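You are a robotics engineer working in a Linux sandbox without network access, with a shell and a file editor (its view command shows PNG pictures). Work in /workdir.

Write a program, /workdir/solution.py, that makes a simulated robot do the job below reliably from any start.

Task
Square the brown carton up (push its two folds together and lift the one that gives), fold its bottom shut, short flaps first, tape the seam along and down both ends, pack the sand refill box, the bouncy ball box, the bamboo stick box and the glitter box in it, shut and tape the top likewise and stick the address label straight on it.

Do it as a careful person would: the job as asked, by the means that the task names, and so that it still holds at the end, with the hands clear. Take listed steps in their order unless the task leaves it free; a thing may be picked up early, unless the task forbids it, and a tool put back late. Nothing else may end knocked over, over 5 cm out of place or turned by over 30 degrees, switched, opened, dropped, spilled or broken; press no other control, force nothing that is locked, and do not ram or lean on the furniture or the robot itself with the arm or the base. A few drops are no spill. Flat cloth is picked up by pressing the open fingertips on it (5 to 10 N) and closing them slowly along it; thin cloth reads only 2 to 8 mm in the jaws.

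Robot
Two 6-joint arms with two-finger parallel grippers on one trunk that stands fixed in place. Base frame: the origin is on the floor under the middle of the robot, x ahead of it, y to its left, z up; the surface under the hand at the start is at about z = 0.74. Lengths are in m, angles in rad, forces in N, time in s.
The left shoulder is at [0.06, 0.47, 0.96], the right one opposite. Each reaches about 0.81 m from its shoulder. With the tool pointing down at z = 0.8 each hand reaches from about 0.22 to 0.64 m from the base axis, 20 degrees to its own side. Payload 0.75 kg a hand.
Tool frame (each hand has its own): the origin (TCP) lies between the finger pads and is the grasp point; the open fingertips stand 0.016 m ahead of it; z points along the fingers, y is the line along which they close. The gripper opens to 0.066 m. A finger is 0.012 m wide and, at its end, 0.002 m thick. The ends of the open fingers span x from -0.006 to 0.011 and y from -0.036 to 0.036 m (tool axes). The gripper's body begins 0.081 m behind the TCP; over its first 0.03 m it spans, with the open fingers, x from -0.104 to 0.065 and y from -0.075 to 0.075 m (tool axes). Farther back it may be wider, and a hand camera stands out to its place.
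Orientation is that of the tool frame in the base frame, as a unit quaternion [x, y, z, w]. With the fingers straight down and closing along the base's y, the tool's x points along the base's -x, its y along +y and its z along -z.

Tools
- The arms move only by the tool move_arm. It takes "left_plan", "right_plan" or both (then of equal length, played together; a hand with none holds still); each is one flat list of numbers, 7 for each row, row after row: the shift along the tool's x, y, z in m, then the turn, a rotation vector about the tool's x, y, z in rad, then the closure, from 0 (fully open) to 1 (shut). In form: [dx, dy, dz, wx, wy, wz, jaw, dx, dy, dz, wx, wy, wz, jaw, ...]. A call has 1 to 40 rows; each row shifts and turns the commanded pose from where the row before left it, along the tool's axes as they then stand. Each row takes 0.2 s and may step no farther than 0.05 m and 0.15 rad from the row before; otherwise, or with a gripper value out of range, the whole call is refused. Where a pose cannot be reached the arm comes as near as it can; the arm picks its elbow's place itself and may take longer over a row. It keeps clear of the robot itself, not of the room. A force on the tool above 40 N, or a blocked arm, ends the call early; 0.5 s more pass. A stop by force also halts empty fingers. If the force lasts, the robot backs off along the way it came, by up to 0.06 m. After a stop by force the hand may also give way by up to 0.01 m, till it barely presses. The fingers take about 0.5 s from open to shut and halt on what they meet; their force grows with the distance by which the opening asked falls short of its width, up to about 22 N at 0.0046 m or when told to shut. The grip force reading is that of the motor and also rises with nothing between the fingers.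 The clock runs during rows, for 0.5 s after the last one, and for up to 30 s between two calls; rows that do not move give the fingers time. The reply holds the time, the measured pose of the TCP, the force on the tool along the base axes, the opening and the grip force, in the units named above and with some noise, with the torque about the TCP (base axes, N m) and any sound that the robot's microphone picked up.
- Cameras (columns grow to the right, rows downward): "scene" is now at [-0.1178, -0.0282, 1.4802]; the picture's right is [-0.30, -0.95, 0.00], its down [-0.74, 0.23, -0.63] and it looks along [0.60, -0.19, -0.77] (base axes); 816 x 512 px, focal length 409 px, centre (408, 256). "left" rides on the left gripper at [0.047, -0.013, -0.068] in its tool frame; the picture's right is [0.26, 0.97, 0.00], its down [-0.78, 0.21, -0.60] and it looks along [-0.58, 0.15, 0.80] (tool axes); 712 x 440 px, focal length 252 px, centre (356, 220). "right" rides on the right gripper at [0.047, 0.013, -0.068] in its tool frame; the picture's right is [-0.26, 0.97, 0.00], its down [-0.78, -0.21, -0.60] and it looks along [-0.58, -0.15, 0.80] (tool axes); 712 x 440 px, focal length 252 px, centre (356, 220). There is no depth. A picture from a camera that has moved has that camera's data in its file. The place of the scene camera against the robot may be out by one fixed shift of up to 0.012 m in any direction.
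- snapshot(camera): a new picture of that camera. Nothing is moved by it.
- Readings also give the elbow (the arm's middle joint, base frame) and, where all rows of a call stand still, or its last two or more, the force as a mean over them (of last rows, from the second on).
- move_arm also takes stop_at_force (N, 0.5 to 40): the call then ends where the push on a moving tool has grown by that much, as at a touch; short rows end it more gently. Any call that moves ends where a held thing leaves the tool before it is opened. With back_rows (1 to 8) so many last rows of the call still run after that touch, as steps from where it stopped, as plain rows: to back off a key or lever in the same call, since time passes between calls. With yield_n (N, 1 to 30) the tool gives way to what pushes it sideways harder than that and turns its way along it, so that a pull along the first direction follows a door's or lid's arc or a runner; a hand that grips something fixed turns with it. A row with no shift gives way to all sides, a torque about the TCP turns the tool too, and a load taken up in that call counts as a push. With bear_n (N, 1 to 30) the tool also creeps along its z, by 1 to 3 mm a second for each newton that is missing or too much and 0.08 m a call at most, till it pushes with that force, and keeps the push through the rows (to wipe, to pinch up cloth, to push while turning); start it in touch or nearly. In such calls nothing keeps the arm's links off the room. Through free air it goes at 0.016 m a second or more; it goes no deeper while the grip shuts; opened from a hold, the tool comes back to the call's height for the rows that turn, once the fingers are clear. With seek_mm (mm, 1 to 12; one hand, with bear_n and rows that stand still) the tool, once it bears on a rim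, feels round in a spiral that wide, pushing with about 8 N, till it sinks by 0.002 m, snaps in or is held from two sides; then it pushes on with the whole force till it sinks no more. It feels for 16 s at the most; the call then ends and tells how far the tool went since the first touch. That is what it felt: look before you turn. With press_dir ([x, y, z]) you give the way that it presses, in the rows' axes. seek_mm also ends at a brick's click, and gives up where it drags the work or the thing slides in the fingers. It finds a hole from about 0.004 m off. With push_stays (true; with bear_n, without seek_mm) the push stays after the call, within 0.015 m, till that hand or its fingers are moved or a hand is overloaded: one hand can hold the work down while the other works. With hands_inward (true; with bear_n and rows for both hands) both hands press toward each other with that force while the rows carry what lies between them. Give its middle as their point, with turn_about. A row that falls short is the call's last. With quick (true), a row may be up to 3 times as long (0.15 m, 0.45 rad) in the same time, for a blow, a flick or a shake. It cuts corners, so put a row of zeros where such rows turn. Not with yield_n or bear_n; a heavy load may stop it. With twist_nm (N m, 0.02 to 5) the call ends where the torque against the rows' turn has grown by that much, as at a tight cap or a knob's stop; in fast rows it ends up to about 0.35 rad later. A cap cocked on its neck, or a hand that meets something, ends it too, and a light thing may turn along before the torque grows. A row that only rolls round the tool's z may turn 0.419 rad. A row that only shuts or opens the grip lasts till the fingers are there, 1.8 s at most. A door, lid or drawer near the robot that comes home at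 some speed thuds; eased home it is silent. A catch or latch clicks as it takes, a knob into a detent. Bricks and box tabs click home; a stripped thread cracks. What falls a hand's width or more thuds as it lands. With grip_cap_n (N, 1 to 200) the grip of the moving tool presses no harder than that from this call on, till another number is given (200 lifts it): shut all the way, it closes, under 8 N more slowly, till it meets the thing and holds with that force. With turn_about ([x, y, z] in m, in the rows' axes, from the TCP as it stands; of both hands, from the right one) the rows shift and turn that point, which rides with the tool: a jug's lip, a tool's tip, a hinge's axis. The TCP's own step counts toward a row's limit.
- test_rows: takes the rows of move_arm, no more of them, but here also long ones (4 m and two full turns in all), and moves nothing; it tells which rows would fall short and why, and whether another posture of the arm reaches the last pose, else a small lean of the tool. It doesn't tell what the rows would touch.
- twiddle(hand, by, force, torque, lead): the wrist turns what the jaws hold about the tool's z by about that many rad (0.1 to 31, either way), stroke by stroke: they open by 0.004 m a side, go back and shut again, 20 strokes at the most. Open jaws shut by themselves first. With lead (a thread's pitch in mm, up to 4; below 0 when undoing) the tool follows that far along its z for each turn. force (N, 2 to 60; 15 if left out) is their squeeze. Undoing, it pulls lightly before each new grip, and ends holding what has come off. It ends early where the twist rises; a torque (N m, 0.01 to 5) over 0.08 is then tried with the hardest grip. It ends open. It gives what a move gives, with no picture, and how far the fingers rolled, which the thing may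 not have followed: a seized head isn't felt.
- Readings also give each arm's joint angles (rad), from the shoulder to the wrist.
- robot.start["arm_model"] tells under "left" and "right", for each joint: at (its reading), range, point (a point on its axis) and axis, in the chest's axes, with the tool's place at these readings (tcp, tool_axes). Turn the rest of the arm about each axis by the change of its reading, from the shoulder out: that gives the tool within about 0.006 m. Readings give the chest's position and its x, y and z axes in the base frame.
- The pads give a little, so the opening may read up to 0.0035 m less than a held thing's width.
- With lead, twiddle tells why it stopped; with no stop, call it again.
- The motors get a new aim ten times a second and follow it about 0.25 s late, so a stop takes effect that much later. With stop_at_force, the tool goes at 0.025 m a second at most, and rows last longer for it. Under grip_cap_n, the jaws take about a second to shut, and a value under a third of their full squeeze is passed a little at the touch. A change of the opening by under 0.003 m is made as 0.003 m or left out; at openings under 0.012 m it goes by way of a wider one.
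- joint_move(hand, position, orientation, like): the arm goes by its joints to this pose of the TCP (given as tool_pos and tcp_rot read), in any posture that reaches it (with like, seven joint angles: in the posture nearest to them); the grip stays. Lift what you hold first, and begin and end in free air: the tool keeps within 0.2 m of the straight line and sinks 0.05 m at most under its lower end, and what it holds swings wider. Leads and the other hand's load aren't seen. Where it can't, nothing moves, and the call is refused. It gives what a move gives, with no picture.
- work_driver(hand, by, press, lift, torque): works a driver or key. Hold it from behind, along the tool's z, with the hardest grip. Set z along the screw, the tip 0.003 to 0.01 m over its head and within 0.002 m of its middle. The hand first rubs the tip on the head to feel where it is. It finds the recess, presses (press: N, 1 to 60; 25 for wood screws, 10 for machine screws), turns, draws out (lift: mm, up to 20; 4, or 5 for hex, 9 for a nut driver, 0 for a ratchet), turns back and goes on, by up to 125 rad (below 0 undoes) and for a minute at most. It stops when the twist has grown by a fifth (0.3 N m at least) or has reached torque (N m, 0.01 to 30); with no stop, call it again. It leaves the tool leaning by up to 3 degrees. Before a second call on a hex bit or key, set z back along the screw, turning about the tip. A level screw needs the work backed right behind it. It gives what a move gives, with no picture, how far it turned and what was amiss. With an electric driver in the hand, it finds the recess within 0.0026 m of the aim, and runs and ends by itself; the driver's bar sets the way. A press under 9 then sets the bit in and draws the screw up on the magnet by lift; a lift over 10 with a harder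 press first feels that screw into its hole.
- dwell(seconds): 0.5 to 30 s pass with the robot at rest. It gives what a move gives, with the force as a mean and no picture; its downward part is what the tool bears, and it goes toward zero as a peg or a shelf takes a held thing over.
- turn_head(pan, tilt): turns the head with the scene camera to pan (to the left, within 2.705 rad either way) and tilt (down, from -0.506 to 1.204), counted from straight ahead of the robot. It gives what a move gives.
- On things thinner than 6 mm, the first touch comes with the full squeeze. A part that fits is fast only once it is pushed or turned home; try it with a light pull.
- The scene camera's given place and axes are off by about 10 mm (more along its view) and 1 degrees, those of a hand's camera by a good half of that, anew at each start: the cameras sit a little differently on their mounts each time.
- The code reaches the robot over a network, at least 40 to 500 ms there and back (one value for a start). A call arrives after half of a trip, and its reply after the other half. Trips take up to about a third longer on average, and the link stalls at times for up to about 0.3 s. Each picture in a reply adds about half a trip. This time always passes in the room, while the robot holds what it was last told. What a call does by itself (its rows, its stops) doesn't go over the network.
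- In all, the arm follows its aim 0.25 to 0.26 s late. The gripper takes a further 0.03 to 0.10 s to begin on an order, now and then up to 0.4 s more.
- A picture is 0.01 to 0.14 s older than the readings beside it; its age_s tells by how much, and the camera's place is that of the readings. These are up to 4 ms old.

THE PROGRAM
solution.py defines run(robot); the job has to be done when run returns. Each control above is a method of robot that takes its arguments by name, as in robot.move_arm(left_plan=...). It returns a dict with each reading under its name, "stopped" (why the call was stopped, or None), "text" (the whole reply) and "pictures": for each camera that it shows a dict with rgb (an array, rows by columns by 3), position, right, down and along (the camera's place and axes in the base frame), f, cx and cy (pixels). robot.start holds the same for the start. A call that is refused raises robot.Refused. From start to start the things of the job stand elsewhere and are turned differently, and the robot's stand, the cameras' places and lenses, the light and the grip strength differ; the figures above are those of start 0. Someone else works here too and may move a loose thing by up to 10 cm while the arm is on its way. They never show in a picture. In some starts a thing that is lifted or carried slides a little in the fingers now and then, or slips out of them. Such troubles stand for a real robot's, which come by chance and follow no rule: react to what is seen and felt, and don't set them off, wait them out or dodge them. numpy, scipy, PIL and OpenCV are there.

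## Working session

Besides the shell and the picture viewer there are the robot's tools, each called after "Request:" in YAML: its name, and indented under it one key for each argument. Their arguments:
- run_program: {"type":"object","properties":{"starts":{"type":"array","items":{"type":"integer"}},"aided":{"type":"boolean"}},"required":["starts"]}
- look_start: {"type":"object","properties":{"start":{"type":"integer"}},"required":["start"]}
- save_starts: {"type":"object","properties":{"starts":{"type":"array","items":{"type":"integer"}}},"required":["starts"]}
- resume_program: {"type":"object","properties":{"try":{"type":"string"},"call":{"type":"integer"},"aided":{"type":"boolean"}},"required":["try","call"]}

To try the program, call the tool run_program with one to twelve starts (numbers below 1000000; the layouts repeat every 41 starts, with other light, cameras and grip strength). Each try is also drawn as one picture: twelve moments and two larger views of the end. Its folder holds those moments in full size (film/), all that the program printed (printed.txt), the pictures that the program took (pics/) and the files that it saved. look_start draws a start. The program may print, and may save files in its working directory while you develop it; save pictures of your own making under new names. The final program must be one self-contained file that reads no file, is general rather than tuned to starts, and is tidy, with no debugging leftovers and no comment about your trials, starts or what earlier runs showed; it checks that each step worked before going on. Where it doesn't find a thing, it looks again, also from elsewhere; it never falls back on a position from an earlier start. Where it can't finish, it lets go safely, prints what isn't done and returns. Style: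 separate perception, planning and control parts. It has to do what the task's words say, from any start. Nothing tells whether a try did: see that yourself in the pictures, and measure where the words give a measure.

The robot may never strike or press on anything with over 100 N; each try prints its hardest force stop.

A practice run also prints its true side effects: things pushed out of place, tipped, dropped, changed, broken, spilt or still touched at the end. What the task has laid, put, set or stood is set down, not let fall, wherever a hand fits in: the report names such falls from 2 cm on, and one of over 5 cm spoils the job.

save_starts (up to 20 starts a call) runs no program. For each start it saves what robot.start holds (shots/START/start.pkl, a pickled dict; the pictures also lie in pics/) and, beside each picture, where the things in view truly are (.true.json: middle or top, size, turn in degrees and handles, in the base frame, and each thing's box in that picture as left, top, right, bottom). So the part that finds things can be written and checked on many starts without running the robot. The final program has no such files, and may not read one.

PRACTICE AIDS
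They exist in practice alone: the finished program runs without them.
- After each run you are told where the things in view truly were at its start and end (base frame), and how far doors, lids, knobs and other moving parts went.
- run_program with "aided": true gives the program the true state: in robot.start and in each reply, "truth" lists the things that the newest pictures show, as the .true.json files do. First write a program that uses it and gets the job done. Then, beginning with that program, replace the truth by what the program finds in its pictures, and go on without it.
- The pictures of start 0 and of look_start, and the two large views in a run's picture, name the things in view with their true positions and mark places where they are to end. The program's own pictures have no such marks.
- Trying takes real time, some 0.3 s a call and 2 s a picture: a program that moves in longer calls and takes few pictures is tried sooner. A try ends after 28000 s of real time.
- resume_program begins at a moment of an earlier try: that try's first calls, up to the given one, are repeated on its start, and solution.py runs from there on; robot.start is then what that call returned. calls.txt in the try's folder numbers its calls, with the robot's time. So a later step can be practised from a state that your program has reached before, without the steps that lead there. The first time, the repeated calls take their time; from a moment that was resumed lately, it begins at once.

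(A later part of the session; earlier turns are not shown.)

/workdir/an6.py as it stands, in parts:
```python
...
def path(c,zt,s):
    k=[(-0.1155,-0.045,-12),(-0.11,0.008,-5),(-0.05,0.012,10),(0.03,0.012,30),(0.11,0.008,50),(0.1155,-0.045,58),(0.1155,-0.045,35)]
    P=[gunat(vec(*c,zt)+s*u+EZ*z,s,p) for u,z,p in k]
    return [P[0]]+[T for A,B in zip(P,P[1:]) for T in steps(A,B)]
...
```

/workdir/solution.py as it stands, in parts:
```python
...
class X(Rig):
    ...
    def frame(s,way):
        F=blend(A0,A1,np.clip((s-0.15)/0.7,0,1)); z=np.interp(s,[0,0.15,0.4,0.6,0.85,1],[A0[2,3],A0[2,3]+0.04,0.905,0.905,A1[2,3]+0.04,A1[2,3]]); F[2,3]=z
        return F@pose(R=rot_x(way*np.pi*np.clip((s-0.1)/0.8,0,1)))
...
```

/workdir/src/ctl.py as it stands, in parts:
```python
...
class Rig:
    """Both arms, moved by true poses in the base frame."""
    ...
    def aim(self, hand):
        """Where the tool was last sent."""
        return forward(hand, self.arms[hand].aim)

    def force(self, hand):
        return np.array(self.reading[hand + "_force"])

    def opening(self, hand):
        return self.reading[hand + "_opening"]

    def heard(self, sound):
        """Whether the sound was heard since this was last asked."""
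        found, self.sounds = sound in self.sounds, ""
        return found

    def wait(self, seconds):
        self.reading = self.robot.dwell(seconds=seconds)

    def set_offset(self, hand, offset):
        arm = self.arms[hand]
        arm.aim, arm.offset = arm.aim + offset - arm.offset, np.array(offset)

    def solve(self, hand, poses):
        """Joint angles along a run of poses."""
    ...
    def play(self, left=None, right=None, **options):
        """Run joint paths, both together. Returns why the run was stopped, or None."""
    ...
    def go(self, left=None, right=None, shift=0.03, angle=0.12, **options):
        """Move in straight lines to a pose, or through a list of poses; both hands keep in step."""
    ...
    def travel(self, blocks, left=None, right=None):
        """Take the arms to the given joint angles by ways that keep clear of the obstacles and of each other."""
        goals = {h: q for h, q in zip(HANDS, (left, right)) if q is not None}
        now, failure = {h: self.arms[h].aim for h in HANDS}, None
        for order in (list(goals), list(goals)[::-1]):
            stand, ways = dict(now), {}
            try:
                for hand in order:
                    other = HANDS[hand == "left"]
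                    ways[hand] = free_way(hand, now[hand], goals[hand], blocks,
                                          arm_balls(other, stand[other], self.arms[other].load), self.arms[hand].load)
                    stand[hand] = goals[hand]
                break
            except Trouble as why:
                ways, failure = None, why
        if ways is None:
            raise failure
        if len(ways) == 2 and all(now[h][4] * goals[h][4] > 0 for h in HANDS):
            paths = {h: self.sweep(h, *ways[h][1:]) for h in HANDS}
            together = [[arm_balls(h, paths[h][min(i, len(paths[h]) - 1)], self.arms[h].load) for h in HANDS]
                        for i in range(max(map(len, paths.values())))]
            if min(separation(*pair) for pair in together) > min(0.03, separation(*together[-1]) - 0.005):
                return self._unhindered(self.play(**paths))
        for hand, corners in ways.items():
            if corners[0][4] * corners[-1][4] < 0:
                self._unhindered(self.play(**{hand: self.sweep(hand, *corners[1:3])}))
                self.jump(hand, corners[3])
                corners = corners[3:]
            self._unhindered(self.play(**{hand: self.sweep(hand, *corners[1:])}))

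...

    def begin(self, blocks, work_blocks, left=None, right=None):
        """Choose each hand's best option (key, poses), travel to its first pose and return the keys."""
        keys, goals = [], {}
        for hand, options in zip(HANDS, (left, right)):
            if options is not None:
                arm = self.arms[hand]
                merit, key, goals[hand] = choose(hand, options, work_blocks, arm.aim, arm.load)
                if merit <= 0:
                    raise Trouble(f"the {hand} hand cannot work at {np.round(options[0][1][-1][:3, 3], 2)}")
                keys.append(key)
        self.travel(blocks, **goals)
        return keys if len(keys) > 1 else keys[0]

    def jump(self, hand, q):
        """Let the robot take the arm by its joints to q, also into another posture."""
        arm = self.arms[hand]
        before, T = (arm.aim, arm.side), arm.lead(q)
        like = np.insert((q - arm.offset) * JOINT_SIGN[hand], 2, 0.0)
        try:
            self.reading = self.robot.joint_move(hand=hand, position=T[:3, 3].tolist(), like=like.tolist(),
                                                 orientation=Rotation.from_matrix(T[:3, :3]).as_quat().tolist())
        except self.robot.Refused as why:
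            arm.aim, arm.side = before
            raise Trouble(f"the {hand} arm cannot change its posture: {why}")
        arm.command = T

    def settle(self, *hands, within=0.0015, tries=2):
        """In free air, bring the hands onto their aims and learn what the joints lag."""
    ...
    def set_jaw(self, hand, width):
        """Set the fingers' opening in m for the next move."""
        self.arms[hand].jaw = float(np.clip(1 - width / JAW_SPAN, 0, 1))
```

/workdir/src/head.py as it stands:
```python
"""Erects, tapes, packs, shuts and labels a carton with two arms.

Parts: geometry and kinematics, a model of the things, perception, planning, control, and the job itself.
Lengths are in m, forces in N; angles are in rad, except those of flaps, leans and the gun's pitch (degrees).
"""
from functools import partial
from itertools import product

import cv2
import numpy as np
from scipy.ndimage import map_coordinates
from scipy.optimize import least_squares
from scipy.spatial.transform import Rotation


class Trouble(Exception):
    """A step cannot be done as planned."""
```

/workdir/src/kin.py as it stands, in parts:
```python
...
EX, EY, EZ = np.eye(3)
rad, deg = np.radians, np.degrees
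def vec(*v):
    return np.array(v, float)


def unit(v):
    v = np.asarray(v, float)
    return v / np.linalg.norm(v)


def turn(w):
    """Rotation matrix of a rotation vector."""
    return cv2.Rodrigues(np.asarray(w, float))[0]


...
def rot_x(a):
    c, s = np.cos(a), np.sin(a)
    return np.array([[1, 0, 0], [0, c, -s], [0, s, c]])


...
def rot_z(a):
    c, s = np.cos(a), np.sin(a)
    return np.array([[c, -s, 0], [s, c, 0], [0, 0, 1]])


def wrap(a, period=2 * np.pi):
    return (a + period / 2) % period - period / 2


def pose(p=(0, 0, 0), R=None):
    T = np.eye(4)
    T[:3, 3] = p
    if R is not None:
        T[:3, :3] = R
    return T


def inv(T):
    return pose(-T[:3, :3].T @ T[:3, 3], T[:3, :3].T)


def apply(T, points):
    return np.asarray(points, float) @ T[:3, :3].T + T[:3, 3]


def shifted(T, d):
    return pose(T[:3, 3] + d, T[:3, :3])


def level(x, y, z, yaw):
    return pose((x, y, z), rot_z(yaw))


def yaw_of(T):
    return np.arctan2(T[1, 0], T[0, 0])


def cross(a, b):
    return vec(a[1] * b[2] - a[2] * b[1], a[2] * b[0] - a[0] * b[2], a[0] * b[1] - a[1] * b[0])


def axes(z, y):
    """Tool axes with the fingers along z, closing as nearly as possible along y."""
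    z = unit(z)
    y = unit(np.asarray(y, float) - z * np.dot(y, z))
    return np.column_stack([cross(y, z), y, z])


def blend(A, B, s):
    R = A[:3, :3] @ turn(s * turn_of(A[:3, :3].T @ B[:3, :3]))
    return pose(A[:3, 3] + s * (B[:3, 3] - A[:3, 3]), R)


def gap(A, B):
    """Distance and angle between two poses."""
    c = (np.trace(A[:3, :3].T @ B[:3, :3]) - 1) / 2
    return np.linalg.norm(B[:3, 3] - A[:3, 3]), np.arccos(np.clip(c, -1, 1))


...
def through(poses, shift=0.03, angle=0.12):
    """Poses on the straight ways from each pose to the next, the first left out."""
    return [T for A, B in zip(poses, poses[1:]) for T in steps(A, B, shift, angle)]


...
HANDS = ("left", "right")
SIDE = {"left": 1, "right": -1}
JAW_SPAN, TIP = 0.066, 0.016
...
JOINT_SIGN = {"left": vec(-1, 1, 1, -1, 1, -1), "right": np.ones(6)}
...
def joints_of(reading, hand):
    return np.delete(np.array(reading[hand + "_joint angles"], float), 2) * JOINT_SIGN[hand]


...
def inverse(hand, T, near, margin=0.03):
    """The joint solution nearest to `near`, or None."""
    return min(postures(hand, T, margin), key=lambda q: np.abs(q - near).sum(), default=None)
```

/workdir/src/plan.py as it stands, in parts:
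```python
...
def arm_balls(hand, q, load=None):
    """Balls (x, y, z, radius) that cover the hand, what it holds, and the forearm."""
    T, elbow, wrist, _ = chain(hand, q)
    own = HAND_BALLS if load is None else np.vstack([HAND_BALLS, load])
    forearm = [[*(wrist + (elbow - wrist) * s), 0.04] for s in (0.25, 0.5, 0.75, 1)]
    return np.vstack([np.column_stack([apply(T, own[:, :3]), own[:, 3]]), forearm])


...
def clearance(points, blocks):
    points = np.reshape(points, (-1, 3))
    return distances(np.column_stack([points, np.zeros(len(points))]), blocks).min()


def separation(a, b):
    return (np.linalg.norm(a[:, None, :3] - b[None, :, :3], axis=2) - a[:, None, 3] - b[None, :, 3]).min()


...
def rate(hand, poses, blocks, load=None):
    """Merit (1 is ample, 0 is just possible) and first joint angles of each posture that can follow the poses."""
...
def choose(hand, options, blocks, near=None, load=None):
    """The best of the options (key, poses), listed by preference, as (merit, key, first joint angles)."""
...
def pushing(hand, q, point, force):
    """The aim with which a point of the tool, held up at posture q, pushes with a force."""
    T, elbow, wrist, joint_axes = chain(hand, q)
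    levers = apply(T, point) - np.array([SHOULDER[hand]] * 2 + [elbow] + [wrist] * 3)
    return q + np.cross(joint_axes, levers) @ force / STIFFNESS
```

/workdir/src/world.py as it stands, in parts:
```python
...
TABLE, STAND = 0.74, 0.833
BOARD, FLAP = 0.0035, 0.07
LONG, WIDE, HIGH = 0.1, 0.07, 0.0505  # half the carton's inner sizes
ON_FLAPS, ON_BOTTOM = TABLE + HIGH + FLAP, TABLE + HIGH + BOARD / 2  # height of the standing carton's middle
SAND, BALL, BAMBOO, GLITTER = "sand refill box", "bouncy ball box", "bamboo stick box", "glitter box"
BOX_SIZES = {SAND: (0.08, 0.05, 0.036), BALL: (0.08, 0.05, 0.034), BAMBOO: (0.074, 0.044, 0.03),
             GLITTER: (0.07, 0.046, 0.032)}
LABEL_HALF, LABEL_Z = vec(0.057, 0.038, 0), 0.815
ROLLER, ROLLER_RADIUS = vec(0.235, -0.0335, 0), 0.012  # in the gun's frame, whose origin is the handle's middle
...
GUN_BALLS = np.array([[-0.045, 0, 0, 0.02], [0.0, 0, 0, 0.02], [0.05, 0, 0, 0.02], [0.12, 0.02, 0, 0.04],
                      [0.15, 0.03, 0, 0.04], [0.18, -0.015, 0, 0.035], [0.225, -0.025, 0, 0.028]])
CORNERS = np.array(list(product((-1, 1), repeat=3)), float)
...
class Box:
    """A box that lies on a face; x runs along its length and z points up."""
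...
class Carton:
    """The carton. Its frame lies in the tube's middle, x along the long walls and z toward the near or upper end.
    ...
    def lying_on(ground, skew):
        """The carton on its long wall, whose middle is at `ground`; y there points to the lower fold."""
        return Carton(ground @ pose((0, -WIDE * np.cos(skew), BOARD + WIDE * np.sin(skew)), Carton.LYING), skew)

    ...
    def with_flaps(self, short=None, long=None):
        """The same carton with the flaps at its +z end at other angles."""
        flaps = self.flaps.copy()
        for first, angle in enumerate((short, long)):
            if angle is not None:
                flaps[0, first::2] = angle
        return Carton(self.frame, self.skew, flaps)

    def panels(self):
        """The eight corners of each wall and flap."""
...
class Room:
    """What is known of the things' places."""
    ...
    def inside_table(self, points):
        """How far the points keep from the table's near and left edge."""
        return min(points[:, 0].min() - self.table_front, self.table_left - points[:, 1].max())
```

```bash
cd /workdir; rm src/x*.py; cat > src/ways.py <<'E'


# ------------------------------------------------ planning: poses of the hands

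REST = vec(0, -0.45, 2.15, 0, 1.3, 0)
PARKING = [level(x, y, STAND, np.pi / 2) for x, y in product((-0.015, 0.07), (-0.052, 0.052))]
STACKS = [(SAND, 1), (BALL, -1), (BAMBOO, 1), (GLITTER, -1)]
WALL = LONG + BOARD


def at(p, R, point=(0, 0, TIP)):
    """The tool pose that puts a point of the tool, by default between the fingertips, at p."""
    return pose(np.asarray(p, float) - R @ point, R)


def leaning(toward, tilt, camera):
    """Axes of a tool that points down but for a lean, with its camera facing a given way."""
    z = -EZ * np.cos(rad(tilt)) - unit(toward) * np.sin(rad(tilt))
    return axes(z, cross(z, camera))


def lifted(T, by):
    return shifted(T, by * EZ)


def backed(T, by):
    return T @ pose((0, 0, -by))


def best_merit(hand, poses, blocks, load=None):
    return max((merit for merit, _ in rate(hand, poses, blocks, load)), default=-1.0)


def balls_in_hand(held, balls):
    return np.column_stack([apply(inv(held), balls[:, :3]), balls[:, 3]])


def box_balls(box):
    return np.array([[x * box.size[0] / 4, 0, 0, 0.022] for x in (-1, 1)])


def box_grips(box, leans, rolls=(0,)):
    """Grips across a box's width: the tool's pose on the lying box, and on the box once the pads have aligned it."""
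    spot = vec(0, 0, box.size[2] / 2 - 0.018)
    for roll, lean, half in product(rolls, leans, (0, np.pi)):
        R = leaning(EX, lean, EX)
        yield at(spot, rot_z(half) @ rot_x(rad(roll)) @ R), at(spot, rot_z(half) @ R)


def plan_transfer(box, hands, grips, spots, pick_blocks, place_blocks):
    """The best way to take a box to one of the spots, as (merit, hand, grip, held, spot)."""
    best, best_worth = None, -np.inf
    for i, ((grip, held), hand) in enumerate(product(grips, hands)):
        if 1 - 0.02 * i <= best_worth:
            break
        taken = box.frame @ grip
        merit = best_merit(hand, [lifted(taken, 0.07), taken], pick_blocks)
        for spot in spots:
            if merit - 0.02 * i > best_worth:
                put = lifted(spot, box.size[2] / 2) @ held
                both = min(merit, best_merit(hand, [lifted(put, 0.08), put], place_blocks))
                if both - 0.02 * i > best_worth:
                    best, best_worth = (both, hand, grip, held, spot), both - 0.02 * i
    return best


def flat_outline(ground):
    s = np.linspace(-1, 1, 15)[:, None]
    rim = np.vstack([sign * e + s * f for sign in (1, -1) for e, f in ((EX, EY), (EY, EX))])
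    return apply(ground, rim * (HIGH + FLAP, LONG + WIDE + BOARD, 0) + (0, -WIDE, 0.005))


def drag_runs(grounds):
    """Options for pressing open fingers on the flat carton and sliding it through the given places."""
    way = [grounds[0]] + through(grounds, 0.02, 0.08)
    for tilt, toward, yaw in product((0, 25), (1, -1), (0, np.pi, np.pi / 2, -np.pi / 2)):
        if tilt or toward > 0:
            press = at((0, -0.09, 2 * BOARD), rot_z(yaw) @ leaning(toward * EX, tilt, EX))
            run = [ground @ press for ground in way]
            yield run, [lifted(run[0], 0.05), *run[::3], run[-1], lifted(run[-1], 0.05)]


def poke(ground, hand, y, z, tilt=17):
    """Open fingertips against a fold of the lying carton."""
    out = SIDE[hand] * EY
    if hand == "left":
        return ground @ at((0, y + 0.0115, z), leaning(out, tilt, out), (0.006, 0, TIP))
    return ground @ at((0, y, z), leaning(out, tilt, out), (-0.006, 0, TIP))


def bend(ground, skew, out=0.0):
    """The right hand at the upper right fold of the lying carton, opened by `skew` degrees."""
    s = rad(skew)
    return poke(ground, "right", -WALL - 2 * WIDE * np.cos(s) - out, 2 * WIDE * np.sin(s) - 0.0105)


def pin(ground, x, z):
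    """Shut fingers on the flap that lies on the table."""
    toward = vec(-0.94, 0.34, 0)
    return ground @ at((x, 0.02, z), leaning(toward, 43, toward))


def squeeze_runs(ground):
    left, right = partial(poke, ground, "left"), partial(poke, ground, "right")
    return ([left(0.113, 0.06), left(0.111, 0), left(0.1, 0, 40), left(0.13, 0.03, 35)],
            [right(-0.26, 0.06), right(-0.256, 0.005), right(-0.21, 0.005), bend(ground, 40), bend(ground, 80)])


def bending_runs(ground, skew):
    return ([pin(ground, -0.15, 0.04), pin(ground, -0.108, 0.018), pin(ground, -0.108, 0)],
            [bend(ground, skew, 0.025), bend(ground, 90), bend(ground, 135)])


def squeeze_merit(room, ground):
    blocks, outline = room.blocks("carton", "table"), flat_outline(ground)
    merit = min(clearance(outline, blocks) / 0.015, 1 + room.inside_table(outline) / 0.03)
    for hand, run in zip(HANDS * 2, squeeze_runs(ground) + bending_runs(ground, 30)):
        if merit > 0:
            merit = min(merit, best_merit(hand, run, blocks))
    return merit


def best_place(merit_of, places, enough=0.7):
    """The first of the places that is good enough, or else the best."""
    best = (-np.inf, None)
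    for place in places:
        best = max(best, (merit_of(place), place), key=lambda k: k[0])
        if best[0] >= enough:
            break
    return best


def places_round(x, y, z, yaw, spans):
    """Level frames round a preferred one, the nearest first."""
    grid = sorted(product((0, 1, -1, 2, -2), repeat=3), key=lambda k: np.dot(k, k))
    return [level(x + i * spans[0], y + j * spans[1], z, rad(yaw + k * spans[2])) for i, j, k in grid]


def drag_way(room, start, goal):
    """Places through which the flat carton passes the other things with the most room."""
    blocks = room.blocks("carton", "table")

    def room_along(grounds):
        return min(clearance(flat_outline(ground), blocks) for ground in through(grounds, 0.02, 0.1))

    ways = [[start, goal]]
    for s, dx, dy in product((0.5, 0.15, 0.85), (0, -0.03, -0.06), (0, 0.04, -0.04, 0.08)):
        ways.append([start, shifted(pose(blend(start, goal, 0.5)[:3, 3], blend(start, goal, s)[:3, :3]), (dx, dy, 0)), goal])
    enough = min(0.01, clearance(flat_outline(start), blocks) - 0.002)
    return best_place(room_along, ways, enough)[1]


class Clamp:
    """One hand's part in carrying the carton between open fingertips on its end walls."""

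    SQUEEZE = {"left": 0.005, "right": 0.014}

    def __init__(self, hand, way, up, height, flip, leans):
        def hold(frame, share, out):
            b, s = rad(np.interp(share, (0, 1), leans)), SIDE[hand]
            R = axes(-s * EX * np.cos(b) - up * np.sin(b), flip * cross(EX, up))
            return frame @ at((s * (WALL + out + 0.006 * abs(np.sin(b))), 0, height), R)

        self.before = [hold(*way[0], out) for out in (0.032, 0.012)]
        self.run = [hold(*stage, -self.SQUEEZE[hand]) for stage in way]
        self.after = [hold(*way[-1], out) for out in (0.012, 0.035)]

    def option(self):
        return self, [self.before[0], *self.run[::2], self.after[1]]


def clamps(way, up, height, left, right):
    """Each hand's options for a carry; `left` and `right` list (flip, lean at the start, lean at the end)."""
    return {hand: [Clamp(hand, way, up, height, flip, leans).option() for flip, *leans in kinds]
            for hand, kinds in zip(HANDS, (left, right))}


def staged(frames):
    """A close run through four frames, each with the share that is done of the way from the second to the third."""
    rise, cross_over, sink = (steps(A, B, 0.02, 0.08) for A, B in zip(frames, frames[1:]))
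    return ([(T, 0) for T in frames[:1] + rise] + [(T, (i + 1) / len(cross_over)) for i, T in enumerate(cross_over)]
            + [(T, 1) for T in sink])


def standing_up(frame, place):
    goal = level(*place[:2, 3], ON_FLAPS + 0.001, yaw_of(place))
    way = staged([frame, lifted(frame, ON_FLAPS + 0.031 - frame[2, 3]), lifted(goal, 0.03), goal])
    return clamps(way, -EY, 0, [(1, 35, 35), (1, 35, 20), (-1, 35, 35)], [(-1, 35, -25), (-1, 35, -10), (-1, 45, -35)])


def turning_over(frame, place):
    depth = 0.033
    first, last = frame @ pose((0, 0, -depth)), level(*place[:2, 3], ON_BOTTOM + depth + 0.002, yaw_of(place))
    way = []
    for s in np.linspace(0, 1, 45):
        share = np.clip((s - 0.15) / 0.7, 0, 1)
        axis = blend(first, last, share)
        axis[2, 3] = np.interp(s, (0, 0.15, 0.4, 0.6, 0.85, 1),
                               (first[2, 3], first[2, 3] + 0.04, 0.905, 0.905, last[2, 3] + 0.04, last[2, 3]))
        way.append((axis @ pose(R=rot_x(-np.pi * np.clip((s - 0.1) / 0.8, 0, 1))) @ pose((0, 0, depth)), share))
    return clamps(way, EZ, -depth, [(-1, 35, -22), (-1, 22, -22), (-1, 45, -35)], [(-1, 48, -35), (-1, 35, -35), (-1, 48, -48)])


def sliding(frame, place, height):
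    goal = level(*place[:2, 3], frame[2, 3], yaw_of(place))
    way = staged([frame, lifted(frame, 0.003), lifted(goal, 0.003), goal])
    kinds = [(flip, lean, lean) for lean, flip in product((45, 35, 55), (1, -1))]
    return clamps(way, EZ, height, kinds, kinds)


def on_flap(out, half, drop, angle, radius, off):
    """A point beside a flap folded by `angle`: `radius` from its hinge and `off` outside it (rim frame)."""
    f = rad(angle)
    return out * (half - radius * np.sin(f) + off * np.cos(f)) + EZ * (radius * np.cos(f) + off * np.sin(f) - drop)


def push_short(rim, hand, angle):
    out = SIDE[hand] * EX
    radius = np.interp(angle, (0, 50, 90, 110), (0.047, 0.04, 0.034, 0.03))
    return rim @ at(on_flap(out, LONG, BOARD, angle, radius, 0.0075), leaning(out, 35, -out))


def hold_shorts(rim, z):
    return rim @ at((0, 0.042, z), leaning(EY, 3, -EY))


def pinch_far(rim, angle):
    """The left hand on the near end of the far long flap."""
    hinge = pose((0, -WIDE - BOARD / 2, 0), rot_x(-rad(angle)))
    return rim @ hinge @ pose((0.078, 0, 0.047), leaning(EX, 68, EX))


def push_near(rim, angle):
    """The right hand on the outside of the near long flap."""
    p = on_flap(EY, WIDE + BOARD / 2, 0, angle, 0.055 - 0.0001 * angle, 0.008) - 0.02 * EX
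    return rim @ at(p, leaning(EY, 45, -EY))


def spread_near(rim, angle):
    """The right hand on the inside of the near long flap."""
    return rim @ at(on_flap(EY, WIDE + BOARD / 2, 0, angle, 0.052, -0.008), leaning(EY, 5 - 0.15 * angle, -EY))


def hold_longs(rim, z, x=0.06):
    return rim @ at((x, 0, z), leaning(EX, 66, EX))


def hold_beside_seam(rim, z):
    toward = vec(0.5, -1, 0)
    return rim @ at((0.016, -0.054, z), leaning(toward, 52, -toward))


GUN_GRIP = pose((0.05, 0, 0.003), axes((np.sin(rad(40)), 0, -np.cos(rad(40))), -EY))
TAPE_DOWN, ON_WALL, ON_TOP = -0.047, WALL + ROLLER_RADIUS, BOARD / 2 + ROLLER_RADIUS
TAPE_KEYS = [(-0.15, -0.03, -55), (-ON_WALL, TAPE_DOWN, -55), (-ON_WALL, 0.012, -52), (-0.09, ON_TOP, 0), (0.02, ON_TOP, 10),
             (0.095, ON_TOP, 22), (0.128, 0.012, 62), (ON_WALL, TAPE_DOWN, 62), (0.15, TAPE_DOWN, 40), (0.17, 0.08, 30)]


def gun_at(rim, x, z, pitch, y=0.0):
    """The gun's frame with its roller at (x, y, z) over the seam, tipped along the seam by `pitch`."""
    c, s = np.cos(rad(pitch)), np.sin(rad(pitch))
    ahead, side = -EZ * c - EX * s, EZ * s - EX * c
    return rim @ at((x, y, z), np.column_stack([ahead, side, cross(ahead, side)]), ROLLER)


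def standing_merit(room, place, runs):
    """How well the carton stands at a place, and the hands can make the runs (hand, poses, load) there."""
    blocks, corners = room.blocks("carton", "gun"), apply(place, CORNERS * (WALL, WIDE + BOARD, HIGH))
    merit = min(1.7 + room.inside_table(corners) / 0.03, clearance(corners, room.blocks("carton", "table")) / 0.02)
    for hand, poses, load in runs:
        if merit > 0:
            merit = min(merit, best_merit(hand, poses, blocks, load))
    return merit


def shutting_merit(room, place):
    rim = lifted(place, HIGH)
    runs = [("right", [gun_at(rim, *key) @ GUN_GRIP for key in TAPE_KEYS], None),
            ("left", [hold_beside_seam(rim, 0)], None), ("left", [hold_longs(rim, 0)], None),
            ("left", [pinch_far(rim, angle) for angle in (-25, 25, 80)], None)]
    runs += [(hand, [push_short(rim, hand, angle) for angle in (-25, 60, 125)], None) for hand in HANDS]
    return standing_merit(room, place, runs)


def packing_merit(room, place):
    rim = lifted(place, HIGH)
    merit = standing_merit(room, place, [("left", [pinch_far(rim, 0), pinch_far(rim, -55)], None),
                                         ("right", [spread_near(rim, 15), spread_near(rim, -55)], None)])
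    if merit > 0:
        for hand, options in turning_over(room.carton.frame, place).items():
            merit = min(merit, choose(hand, options, room.blocks("carton"))[0])
    return merit


def label_grips():
    """Pinches on the label's overhanging end, in the label's frame."""
    for yaw, pitch, flip in product((0, -20, 20, -40), (25, 32), (1, -1)):
        R = rot_z(rad(yaw)) @ axes((np.cos(rad(pitch)), 0, -np.sin(rad(pitch))), flip * EZ)
        yield at((0.013 - LABEL_HALF[0], 0, 0), R)
E
cat > src/job.py <<'E'


# --------------------------------------------------------------- the job

def near(A, B, distance=0.02, angle=0.2):
    d, a = gap(A, B)
    return d < distance and a < angle


class Job:
    def __init__(self, robot):
        self.rig, self.room = Rig(robot), Room()
        self.eyes = Eyes(robot, self.rig, self.room)
        self.gun_home, self.gun_grip = None, GUN_GRIP

    def steps(self):
        return [("look round", self.look_round), ("make room", self.park_boxes), ("square the carton up", self.square_up),
                ("stand the carton up", self.stand_up), ("fold the bottom's short flaps", self.fold_short_flaps),
                ("fold the bottom's long flaps", self.fold_long_flaps), ("tape the bottom", self.tape),
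                ("turn the carton over", self.turn_over), ("spread the top flaps", self.spread_flaps),
                ("pack the boxes", self.pack), ("set the carton for shutting", self.set_for_shutting),
                ("fold the top's short flaps", self.fold_short_flaps), ("fold the top's long flaps", self.fold_long_flaps),
                ("tape the top", self.tape), ("stick the label on", self.label), ("take the hands away", self.stand_back)]

    # moving up to the work

    def stand_back(self):
        self.rig.travel(self.room.blocks(), left=REST, right=REST)

    def reach(self, touching, stay=False, **options):
        """Go to the best of each hand's options; a hand without any stands back, unless it is to stay."""
        rest = {} if stay else {hand: REST for hand in HANDS if hand not in options}
        return self.rig.begin(self.room.blocks(), self.room.blocks(*touching), options, rest)

    def reach_carton(self, options_for, touching=("carton",)):
        """Bring the hands before the carton as it is now. Returns the carton and the keys of the chosen options."""
        for _ in range(4):
            planned = self.room.carton
            keys = self.reach(touching, **options_for(planned))
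            carton = self.eyes.carton()
            if near(carton.frame, planned.frame):
                return carton, keys
        raise Trouble("the carton does not keep its place")

    def reach_runs(self, runs_for, touching=("carton",)):
        def options_for(carton):
            return {hand: [(None, run)] for hand, run in zip(HANDS, runs_for(carton)) if run}
        return self.reach_carton(options_for, touching)[0]

    def look_round(self):
        self.eyes.survey(self.stand_back)

    # the boxes

    def move_box(self, name, hands, grips_of, spots, touching=(), rise=0.08):
        """Carry a box to one of the spots and set it down; True if it was held all the way."""
        rig, room = self.rig, self.room
        for _ in range(4):
            box = room.boxes[name]
            merit, hand, grip, held, spot = plan_transfer(box, hands, list(grips_of(box)), spots,
                                                          room.blocks(name, "table"), room.blocks(name, *touching))
            if merit <= 0:
                raise Trouble(f"the {name} is out of reach")
            rig.set_jaw(hand, JAW_SPAN)
            self.reach((name, "table"), **{hand: [(None, [lifted(box.frame @ grip, 0.06), box.frame @ grip])]})
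            seen = self.eyes.box(name, hand)
            if near(seen.frame, box.frame):
                break
        else:
            raise Trouble(f"the {name} does not keep its place")
        taken = seen.frame @ grip
        rig.go(**{hand: lifted(taken, 0.026)})
        rig.settle(hand)
        rig.go(**{hand: taken}, shift=0.015)
        rig.grip(**{hand: 0})
        rig.go(**{hand: lifted(taken, 0.06)})

        def holding():
            return abs(rig.opening(hand) - box.size[1]) < 0.008

        put = lifted(spot, box.size[2] / 2) @ held
        try:
            if holding():
                del room.boxes[name]
                rig.arms[hand].load = balls_in_hand(held, box_balls(box))
                self.reach(touching, stay=True, **{hand: [(None, [lifted(put, rise), put])]})
                rig.go(**{hand: lifted(put, 0.015)})
                rig.settle(hand)
        except Trouble:
            if holding():
                raise
        finally:
            room.boxes[name] = box
        carried = holding()
        if carried:
            rig.go(**{hand: lifted(put, 0.001)}, shift=0.007)
            room.boxes[name] = Box(put @ inv(held), box.size)
            rig.grip(**{hand: box.size[1] + 0.012})
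            rig.go(**{hand: lifted(put, rise)})
        rig.arms[hand].load = None
        return carried

    def park_boxes(self):
        """Set the boxes on the robot's stand, out of the carton's way."""
        room, grips_of = self.room, partial(box_grips, leans=(0, 15, -15, 30, -30), rolls=(0, 14, -14))
        waiting, free = list(room.boxes), list(PARKING)
        for _ in range(10):
            if not waiting:
                return
            spots = [free[0], free[0] @ level(0, 0, 0, np.pi)]
            name = max(waiting, key=lambda n: plan_transfer(room.boxes[n], HANDS, list(grips_of(room.boxes[n])), spots,
                                                            room.blocks(n, "table"), room.blocks(n))[0])
            if self.move_box(name, HANDS, grips_of, spots, rise=0.05):
                waiting.remove(name)
                free.pop(0)
            else:
                self.stand_back()
                self.eyes.box(name)
        raise Trouble("the boxes cannot be held")

    def pack(self):
        room, floors = self.room, {1: 0.0, -1: 0.0}
        for name, end in STACKS:
            for _ in range(4):
                spot = room.carton.frame @ level(end * 0.046, 0, 2 * BOARD - HIGH + floors[end], np.pi * (end < 0))
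                grips_of = lambda box: box_grips(box, leans=(-14,))
                spots = [spot, spot @ level(0, 0, 0, np.pi)]
                if self.move_box(name, ("right",), grips_of, spots, ("carton", "table", *BOX_SIZES), rise=0.16 - floors[end]):
                    break
                self.stand_back()
                self.eyes.box(name)
            else:
                raise Trouble(f"the {name} cannot be held")
            floors[end] += room.boxes.pop(name).size[2]
            self.eyes.carton()

    # squaring up

    def place_flat(self):
        """Slide the flat carton to where both hands can get at its folds."""
        rig, room = self.rig, self.room
        merit_of = partial(squeeze_merit, room)
        if merit_of(room.carton.ground()) >= 0.5:
            return
        best, goal = best_place(merit_of, places_round(0.445, -0.09, TABLE, 0, (0.015, 0.03, 10)))
        for _ in range(5):
            start = room.carton.ground()
            if merit_of(start) >= min(0.5, best - 0.1):
                return
            way = drag_way(room, start, goal)
            options, blocks = list(drag_runs(way)), room.blocks("carton", "table")
            hand = max(HANDS, key=lambda h: choose(h, options, blocks)[0])
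            rig.set_jaw(hand, JAW_SPAN)
            run = self.reach(("carton", "table"), **{hand: options})[hand]
            if not near(self.eyes.carton().ground(), start):
                continue
            rig.go(**{hand: lifted(run[0], 0.008)})
            rig.press(hand, run[:1] * 2 + run, vec(0, 0, TIP), -9 * EZ)
            rig.go(**{hand: [lifted(run[-1], 0.012), lifted(run[-1], 0.07)]})
            self.eyes.carton()

    def squeeze(self, higher):
        """Push the folds together and lift the right one."""
        rig = self.rig
        rig.set_jaw("left", JAW_SPAN)
        rig.set_jaw("right", JAW_SPAN)
        ground = self.reach_runs(lambda c: squeeze_runs(c.ground()), ("carton", "table")).ground()
        left, right = partial(poke, ground, "left"), partial(poke, ground, "right")

        def tips():
            return [apply(inv(ground) @ rig.pose(hand), (-0.006, 0, TIP)) for hand in HANDS]

        rig.go(left=left(0.11, 0.012), right=right(-0.254, 0.016))
        rig.settle(*HANDS)
        rig.go(left=left(0.11, -0.006), right=right(-0.254, -0.003), shift=0.006)
        low, high = tips()[0][2] - 0.0055, tips()[1][2] + 0.005 + higher
        rig.go(left=left(0.11, low), right=right(-0.254, high))
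        rig.settle("right", within=0.001)
        for k in range(7):
            y = -0.212 + 0.006 * k
            rig.go(left=left(0.102 - 0.002 * k, low), right=right(y, high), shift=0.008)
            if max(np.linalg.norm(rig.force(hand)) for hand in HANDS) > 27:
                break
        began = tips()[1][1]

        def rising(skew, share):
            return right(began + 2 * WIDE * (1 - np.cos(rad(skew))) + share * (y - began),
                         high + 2 * WIDE * np.sin(rad(skew)) - 0.005)

        rig.go(right=[rising(*k) for k in ((4, 1), (8, 1), (14, 0.95), (22, 0.85), (30, 0.7))], shift=0.004)
        stop = tips()[0][1]
        if self.eyes.carton(skew=rad(30)).skew < rad(15):
            rig.go(left=left(stop + 0.02, 0.04), right=right(-0.26, 0.08))
            return
        ground = ground @ pose((0, stop - WALL, 0))
        for skew in (48, 60, 70, 78):
            rig.go(left=poke(ground, "left", WALL - 0.004, low - 0.001, 17 + 0.46 * (skew - 30)),
                   right=bend(ground, skew, -0.009), shift=0.012)
        rig.go(right=[bend(ground, 60, 0.005), bend(ground, 45, 0.02)])
        rig.go(left=poke(ground, "left", WALL + 0.025, 0.03, 35))
        self.eyes.carton(skew=rad(30))

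    def bend_over(self, seconds):
        """Bend the carton beyond square, so that it springs back to square."""
        rig = self.rig
        rig.set_jaw("left", 0)
        carton = self.reach_runs(lambda c: bending_runs(c.ground(), deg(c.skew)), ("carton", "table"))
        ground = carton.ground()
        rig.go(left=pin(ground, -0.108, 0.018))
        rig.go(left=pin(ground, -0.108, -0.005), shift=0.008)
        rig.go(right=[bend(ground, skew, -0.008) for skew in np.linspace(deg(carton.skew), 134, 9)], shift=0.015)
        rig.wait(seconds)
        rig.go(right=[bend(ground, 100), bend(ground, 85, 0.01), bend(ground, 72, 0.025)])
        rig.go(left=[pin(ground, -0.11, 0.02), pin(ground, -0.15, 0.04)])
        self.eyes.carton(skew=rad(85))

    def square_up(self):
        for higher in (0, -0.002, 0.002, -0.001, 0.001):
            if self.room.carton.skew > rad(12):
                break
            self.place_flat()
            self.squeeze(higher)
        for seconds in (12, 15, 30):
            if not rad(12) < self.room.carton.skew < rad(80):
                break
            self.bend_over(seconds)
        if self.room.carton.skew < rad(74):
            raise Trouble("the carton does not come square")

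    # carrying the carton

    def carry(self, clamps_for):
        rig = self.rig
        rig.set_jaw("left", JAW_SPAN)
        rig.set_jaw("right", JAW_SPAN)
        planned = {}

        def options_for(carton):
            planned.update(clamps_for(carton.frame))
            return planned

        carton, keys = self.reach_carton(options_for, ("carton", "table"))
        fresh = clamps_for(carton.frame)
        left, right = (fresh[h][[key for key, _ in planned[h]].index(keys[h])][0] for h in HANDS)
        rig.go(left=left.before[1], right=right.before[1])
        rig.settle(*HANDS)
        rig.go(left=left.run[0], right=right.run[0], shift=0.006)
        rig.go(left=left.run[1:], right=right.run[1:], shift=0.03, angle=0.14)
        rig.go(left=left.after[0], right=right.after[0], shift=0.008)
        rig.go(left=left.after[1], right=right.after[1])

    def shutting_place(self, height):
        merit, place = best_place(partial(shutting_merit, self.room), places_round(0.39, -0.11, height, 133, (0.012, 0.02, 4)))
        if merit <= 0:
            raise Trouble("there is no place at which to shut the carton")
        return place

    def stand_up(self):
        place = self.shutting_place(ON_FLAPS)
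        self.carry(partial(standing_up, place=place))
        self.room.carton.frame = place
        if not near(self.eyes.carton().frame, place, 0.04, 0.3):
            raise Trouble("the carton does not stand")

    def turn_over(self):
        merit, place = best_place(partial(packing_merit, self.room), places_round(0.39, -0.10, ON_BOTTOM, 105, (0.012, 0.02, 6)), 0.5)
        if merit <= 0:
            raise Trouble("there is no place at which to pack the carton")
        self.carry(partial(turning_over, place=place))
        self.room.carton = Carton(place, flaps=[[0] * 4, [90] * 4])
        if not near(self.eyes.carton().frame, place, 0.04, 0.3):
            raise Trouble("the carton does not stand")

    def set_for_shutting(self):
        place = self.shutting_place(ON_BOTTOM)
        self.carry(partial(sliding, place=place, height=0.02))
        self.room.carton.frame = place
        self.eyes.carton()

    # the flaps

    def spread_flaps(self):
        """Bend the long flaps outward, so that the hand fits between them."""
        rig = self.rig
        rig.set_jaw("left", 0.045)
        rig.set_jaw("right", 0.04)

        def runs(carton):
            far, own = partial(pinch_far, carton.rim()), partial(spread_near, carton.rim())
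            return [backed(far(0), 0.06), far(0), far(-55), backed(far(-25), 0.06)], [lifted(own(20), 0.05), own(20), own(-55)]

        rim = self.reach_runs(runs).rim()
        rig.go(left=backed(pinch_far(rim, 0), 0.04), right=lifted(spread_near(rim, 20), 0.025))
        rig.settle(*HANDS)
        rig.go(left=pinch_far(rim, 0), right=spread_near(rim, 15), shift=0.015)
        rig.grip(left=0)
        for angles in (np.linspace(0, -58, 12), np.linspace(-55, -28, 4)):
            rig.go(left=[pinch_far(rim, a) for a in angles], right=[spread_near(rim, a - 5) for a in angles])
            rig.wait(3 if len(angles) > 4 else 0.5)
        rig.grip(left=0.04)
        rig.go(left=backed(pinch_far(rim, -28), 0.07), right=lifted(spread_near(rim, -5), 0.06))
        self.room.carton = self.room.carton.with_flaps(long=-28)
        self.eyes.carton()

    def fold_short_flaps(self):
        rig = self.rig
        rig.set_jaw("left", JAW_SPAN)
        rig.set_jaw("right", JAW_SPAN)
        deepest = 145 if self.room.carton.frame[2, 3] > ON_BOTTOM + 0.03 else 128
        angles = np.linspace(0, deepest, 13)
        rim = self.reach_runs(lambda c: [[push_short(c.rim(), h, a) for a in (-28, *angles[::3])] for h in HANDS]).rim()
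        rig.go(**{h: push_short(rim, h, -15) for h in HANDS})
        rig.settle(*HANDS)
        rig.go(**{h: [push_short(rim, h, a) for a in angles] for h in HANDS}, shift=0.008)
        rig.wait(6)
        rig.go(**{h: [push_short(rim, h, a) for a in (110, 85, 60)] + [lifted(push_short(rim, h, 20), 0.04)] for h in HANDS})
        self.room.carton = self.room.carton.with_flaps(short=72)
        if self.eyes.carton().flaps[0, ::2].min() < 55:
            raise Trouble("the short flaps do not stay down")

    def fold_long_flaps(self):
        rig = self.rig
        rig.set_jaw("left", 0.04)
        rig.set_jaw("right", JAW_SPAN)

        def runs(carton):
            far, first = partial(pinch_far, carton.rim()), carton.flaps[0, 3]
            return ([backed(far(first), 0.06), far(first), far(25), far(80), backed(far(55), 0.06)],
                    [hold_shorts(carton.rim(), z) for z in (0.09, -0.015)])

        carton = self.reach_runs(runs)
        rim, far_angle, near_angle = carton.rim(), carton.flaps[0, 3], carton.flaps[0, 1]
        far, own = partial(pinch_far, rim), partial(push_near, rim)
        rig.go(left=backed(far(far_angle), 0.04), right=hold_shorts(rim, 0.035))
        rig.settle(*HANDS)
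        rig.go(left=far(far_angle), shift=0.015)
        rig.grip(left=0)
        rig.go(right=hold_shorts(rim, -0.016), shift=0.008)
        rig.go(left=[far(a) for a in np.linspace(far_angle, 38, 5)], shift=0.008)
        rig.go(right=hold_shorts(rim, 0.09))
        rig.set_jaw("right", 0)
        rig.go(left=[far(50), far(62), far(74)], right=[hold_shorts(rim, 0.1), lifted(own(near_angle - 25), 0.05), own(near_angle - 25)])
        rig.go(right=[own(a) for a in np.linspace(near_angle, 98, 8)], shift=0.01)
        rig.wait(3)
        rig.go(left=far(52))
        rig.grip(left=0.03)
        rig.go(left=backed(far(50), 0.06))
        rig.go(right=[own(70), own(40), lifted(own(10), 0.02)], shift=0.02)
        self.room.carton = carton.with_flaps(short=84, long=45)
        if self.eyes.carton().flaps[0, 1::2].min() < 28:
            raise Trouble("the long flaps do not stay down")

    # taping

    def take_gun(self):
        rig, room = self.rig, self.room
        rig.set_jaw("right", JAW_SPAN)
        for _ in range(4):
            planned = room.gun
            grip = planned @ GUN_GRIP
            self.reach(("gun", "table"), right=[(None, [backed(grip, 0.07), grip, lifted(grip, 0.08)])])
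            if near(self.eyes.gun("right"), planned):
                break
        grip = room.gun @ GUN_GRIP
        self.gun_home = room.gun if self.gun_home is None else self.gun_home
        rig.go(right=backed(grip, 0.04))
        rig.settle("right")
        rig.go(right=grip, shift=0.015)
        rig.settle("right")
        rig.grip(right=0)
        rig.go(right=lifted(grip, 0.08), shift=0.02)
        room.gun = None
        self.gun_grip = self.eyes.grip_on_gun()
        rig.arms["right"].load = balls_in_hand(self.gun_grip, GUN_BALLS)

    def put_gun_back(self):
        rig, put = self.rig, self.gun_home @ self.gun_grip
        self.reach(("table",), stay=True, right=[(None, [lifted(put, 0.08), lifted(put, 0.04)])])
        rig.go(right=lifted(put, 0.015))
        rig.go(right=lifted(put, 0.001), shift=0.005)
        rig.grip(right=0.05)
        rig.go(right=backed(put, 0.07))
        rig.arms["right"].load, self.room.gun = None, self.gun_home

    def tape(self):
        rig = self.rig
        self.take_gun()
        rig.set_jaw("left", JAW_SPAN)
        rim = self.reach_runs(lambda c: ([hold_longs(c.rim(), 0.085), hold_longs(c.rim(), 0)],
                                         [gun_at(c.rim(), *key) @ self.gun_grip for key in TAPE_KEYS]), ("carton", "table")).rim()
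        rig.go(left=hold_longs(rim, 0.03), shift=0.01)
        rig.set_jaw("left", 0.05)
        rig.go(left=hold_longs(rim, -0.008), shift=0.006)
        gun = Taping(rig, rim, self.gun_grip)
        gun.up_first_wall()
        gun.onto_top()
        rig.go(left=hold_longs(rim, 0.05, 0.12))
        rig.set_jaw("left", 0)
        self.room.carton = self.room.carton.with_flaps(90, 90)
        self.reach(("carton",), stay=True, left=[(None, [hold_beside_seam(rim, 0.04), hold_beside_seam(rim, 0)])])
        rig.go(left=hold_beside_seam(rim, -0.011), shift=0.01)
        gun.along_top()
        gun.down_last_wall()
        gun.tear_off()
        rig.go(left=hold_beside_seam(rim, 0.08))
        self.put_gun_back()
        if self.eyes.carton().flaps[0, 1::2].min() < 80:
            raise Trouble("the tape does not hold")

    # the label

    def label(self):
        raise Trouble("not written")


class Taping:
    """Rolls the held gun over the seam. Places are the roller's x and z in the rim frame, and the gun's pitch."""

    def __init__(self, rig, rim, grip):
        self.rig, self.rim, self.grip = rig, rim, grip
        self.roller = apply(inv(grip), ROLLER)
        self.key, self.y, self.shift = vec(*TAPE_KEYS[0], 0, 0), 0.0, 0.0
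        self.brace = None

    def where(self):
        return apply(inv(self.rim) @ self.rig.pose("right"), self.roller)

    def roll(self, *keys, step=0.006):
        """Move through keys (x, z, pitch, force along x, force along z); True if more tape was drawn."""
        rig, keys, run = self.rig, [self.key] + [vec(*key) for key in keys], []
        for a, b in zip(keys, keys[1:]):
            n = int(max(1, np.ceil(np.abs((b - a) / (step, step, 5, 2.5, 2.5)).max())))
            run += [a + (b - a) * (i + 1) / n for i in range(n)]
        self.key = keys[-1]
        way = rig.solve("right", [gun_at(self.rim, x + self.shift, z, pitch, self.y) @ self.grip for x, z, pitch, *_ in run])
        forces = [self.rim[:3, :3] @ (key[3], 0, key[4]) for key in run]
        paths = {"right": [pushing("right", q, self.roller, force) for q, force in zip(way, forces)]}
        if self.brace is not None:
            paths["left"] = [pushing("left", self.brace, (0, 0, TIP), -0.8 * force * (1, 1, 0)) for force in forces]
        rig.play(**paths)
        self.y = np.clip(self.y - 0.6 * self.where()[1], -0.015, 0.015)
        return rig.heard("rip")

    def up_first_wall(self):
        self.roll((-0.15, -0.04, -55, 0, 0), (-0.125, TAPE_DOWN, -55, 0, 0), step=0.012)
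        self.roll((-ON_WALL, TAPE_DOWN, -55, 0, 0), (-ON_WALL, TAPE_DOWN, -55, 6.5, 0))
        self.roll((-ON_WALL, -0.024, -55, 6.5, 0))
        self.roll((-ON_WALL, -0.002, -55, 6.5, 0))
        self.shift = np.clip(self.where()[0] + ON_WALL - 0.002, -0.01, 0.015)

    def onto_top(self):
        self.roll((-ON_WALL - 0.002, 0.012, -52, 2, 0), (-0.11, 0.022, -40, 0, 0), (-0.09, 0.024, -5, 0, 0))
        self.roll((-0.09, ON_TOP, -2, 0, 0), (-0.09, ON_TOP, 0, 0, -6.5))
        self.roll((-0.06, ON_TOP, 2, 0, -6.5))

    def along_top(self):
        self.brace = self.rig.arms["left"].aim
        self.roll((0.02, ON_TOP, 10, 0, -6.5), step=0.008)
        self.roll((0.093, ON_TOP, 22, 0, -6.5), step=0.008)

    def down_last_wall(self):
        self.roll((0.095, 0.02, 30, 0, 0), (0.112, 0.022, 48, 0, 0), (0.128, 0.012, 62, 0, 0), (0.128, -0.008, 62, 0, 0))
        self.roll((ON_WALL, -0.008, 62, 0, 0), (ON_WALL, -0.008, 62, -9, 0))
        self.roll((ON_WALL, -0.028, 62, -9, 0))
        self.roll((ON_WALL, TAPE_DOWN, 62, -9, 0))

    def tear_off(self):
        self.roll((ON_WALL, TAPE_DOWN, 45, -4, 0), (0.14, TAPE_DOWN, 32, 0, 0), (0.16, 0, 30, 0, 0), (0.17, 0.08, 30, 0, 0), step=0.012)


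def run(robot):
    job = Job(robot)
    todo = job.steps()
    for i, (name, step) in enumerate(todo):
        try:
            step()
        except (Trouble, robot.Refused) as why:
            print(f"Stopped, because {why}. Not done: {', '.join(name for name, _ in todo[i:])}.")
            return
E
python3 - <<'E'
import re
s=open('/workdir/src/ctl.py').read()
a=s.index('    def begin(');b=s.index('    def jump(')
s=s[:a]+'''    def begin(self, blocks, work_blocks, options, goals):
        """Choose each hand's best option (key, poses), travel to its first pose and return the keys.

        `goals` holds joint angles for a hand that has no options.
        """
        keys, goals = {}, dict(goals)
        for hand, own in options.items():
            arm = self.arms[hand]
            merit, keys[hand], goals[hand] = choose(hand, own, work_blocks, arm.aim, arm.load)
            if merit <= 0:
                raise Trouble(f"the {hand} hand cannot work at {np.round(own[0][1][-1][:3, 3], 2)}")
        self.travel(blocks, **goals)
        return keys

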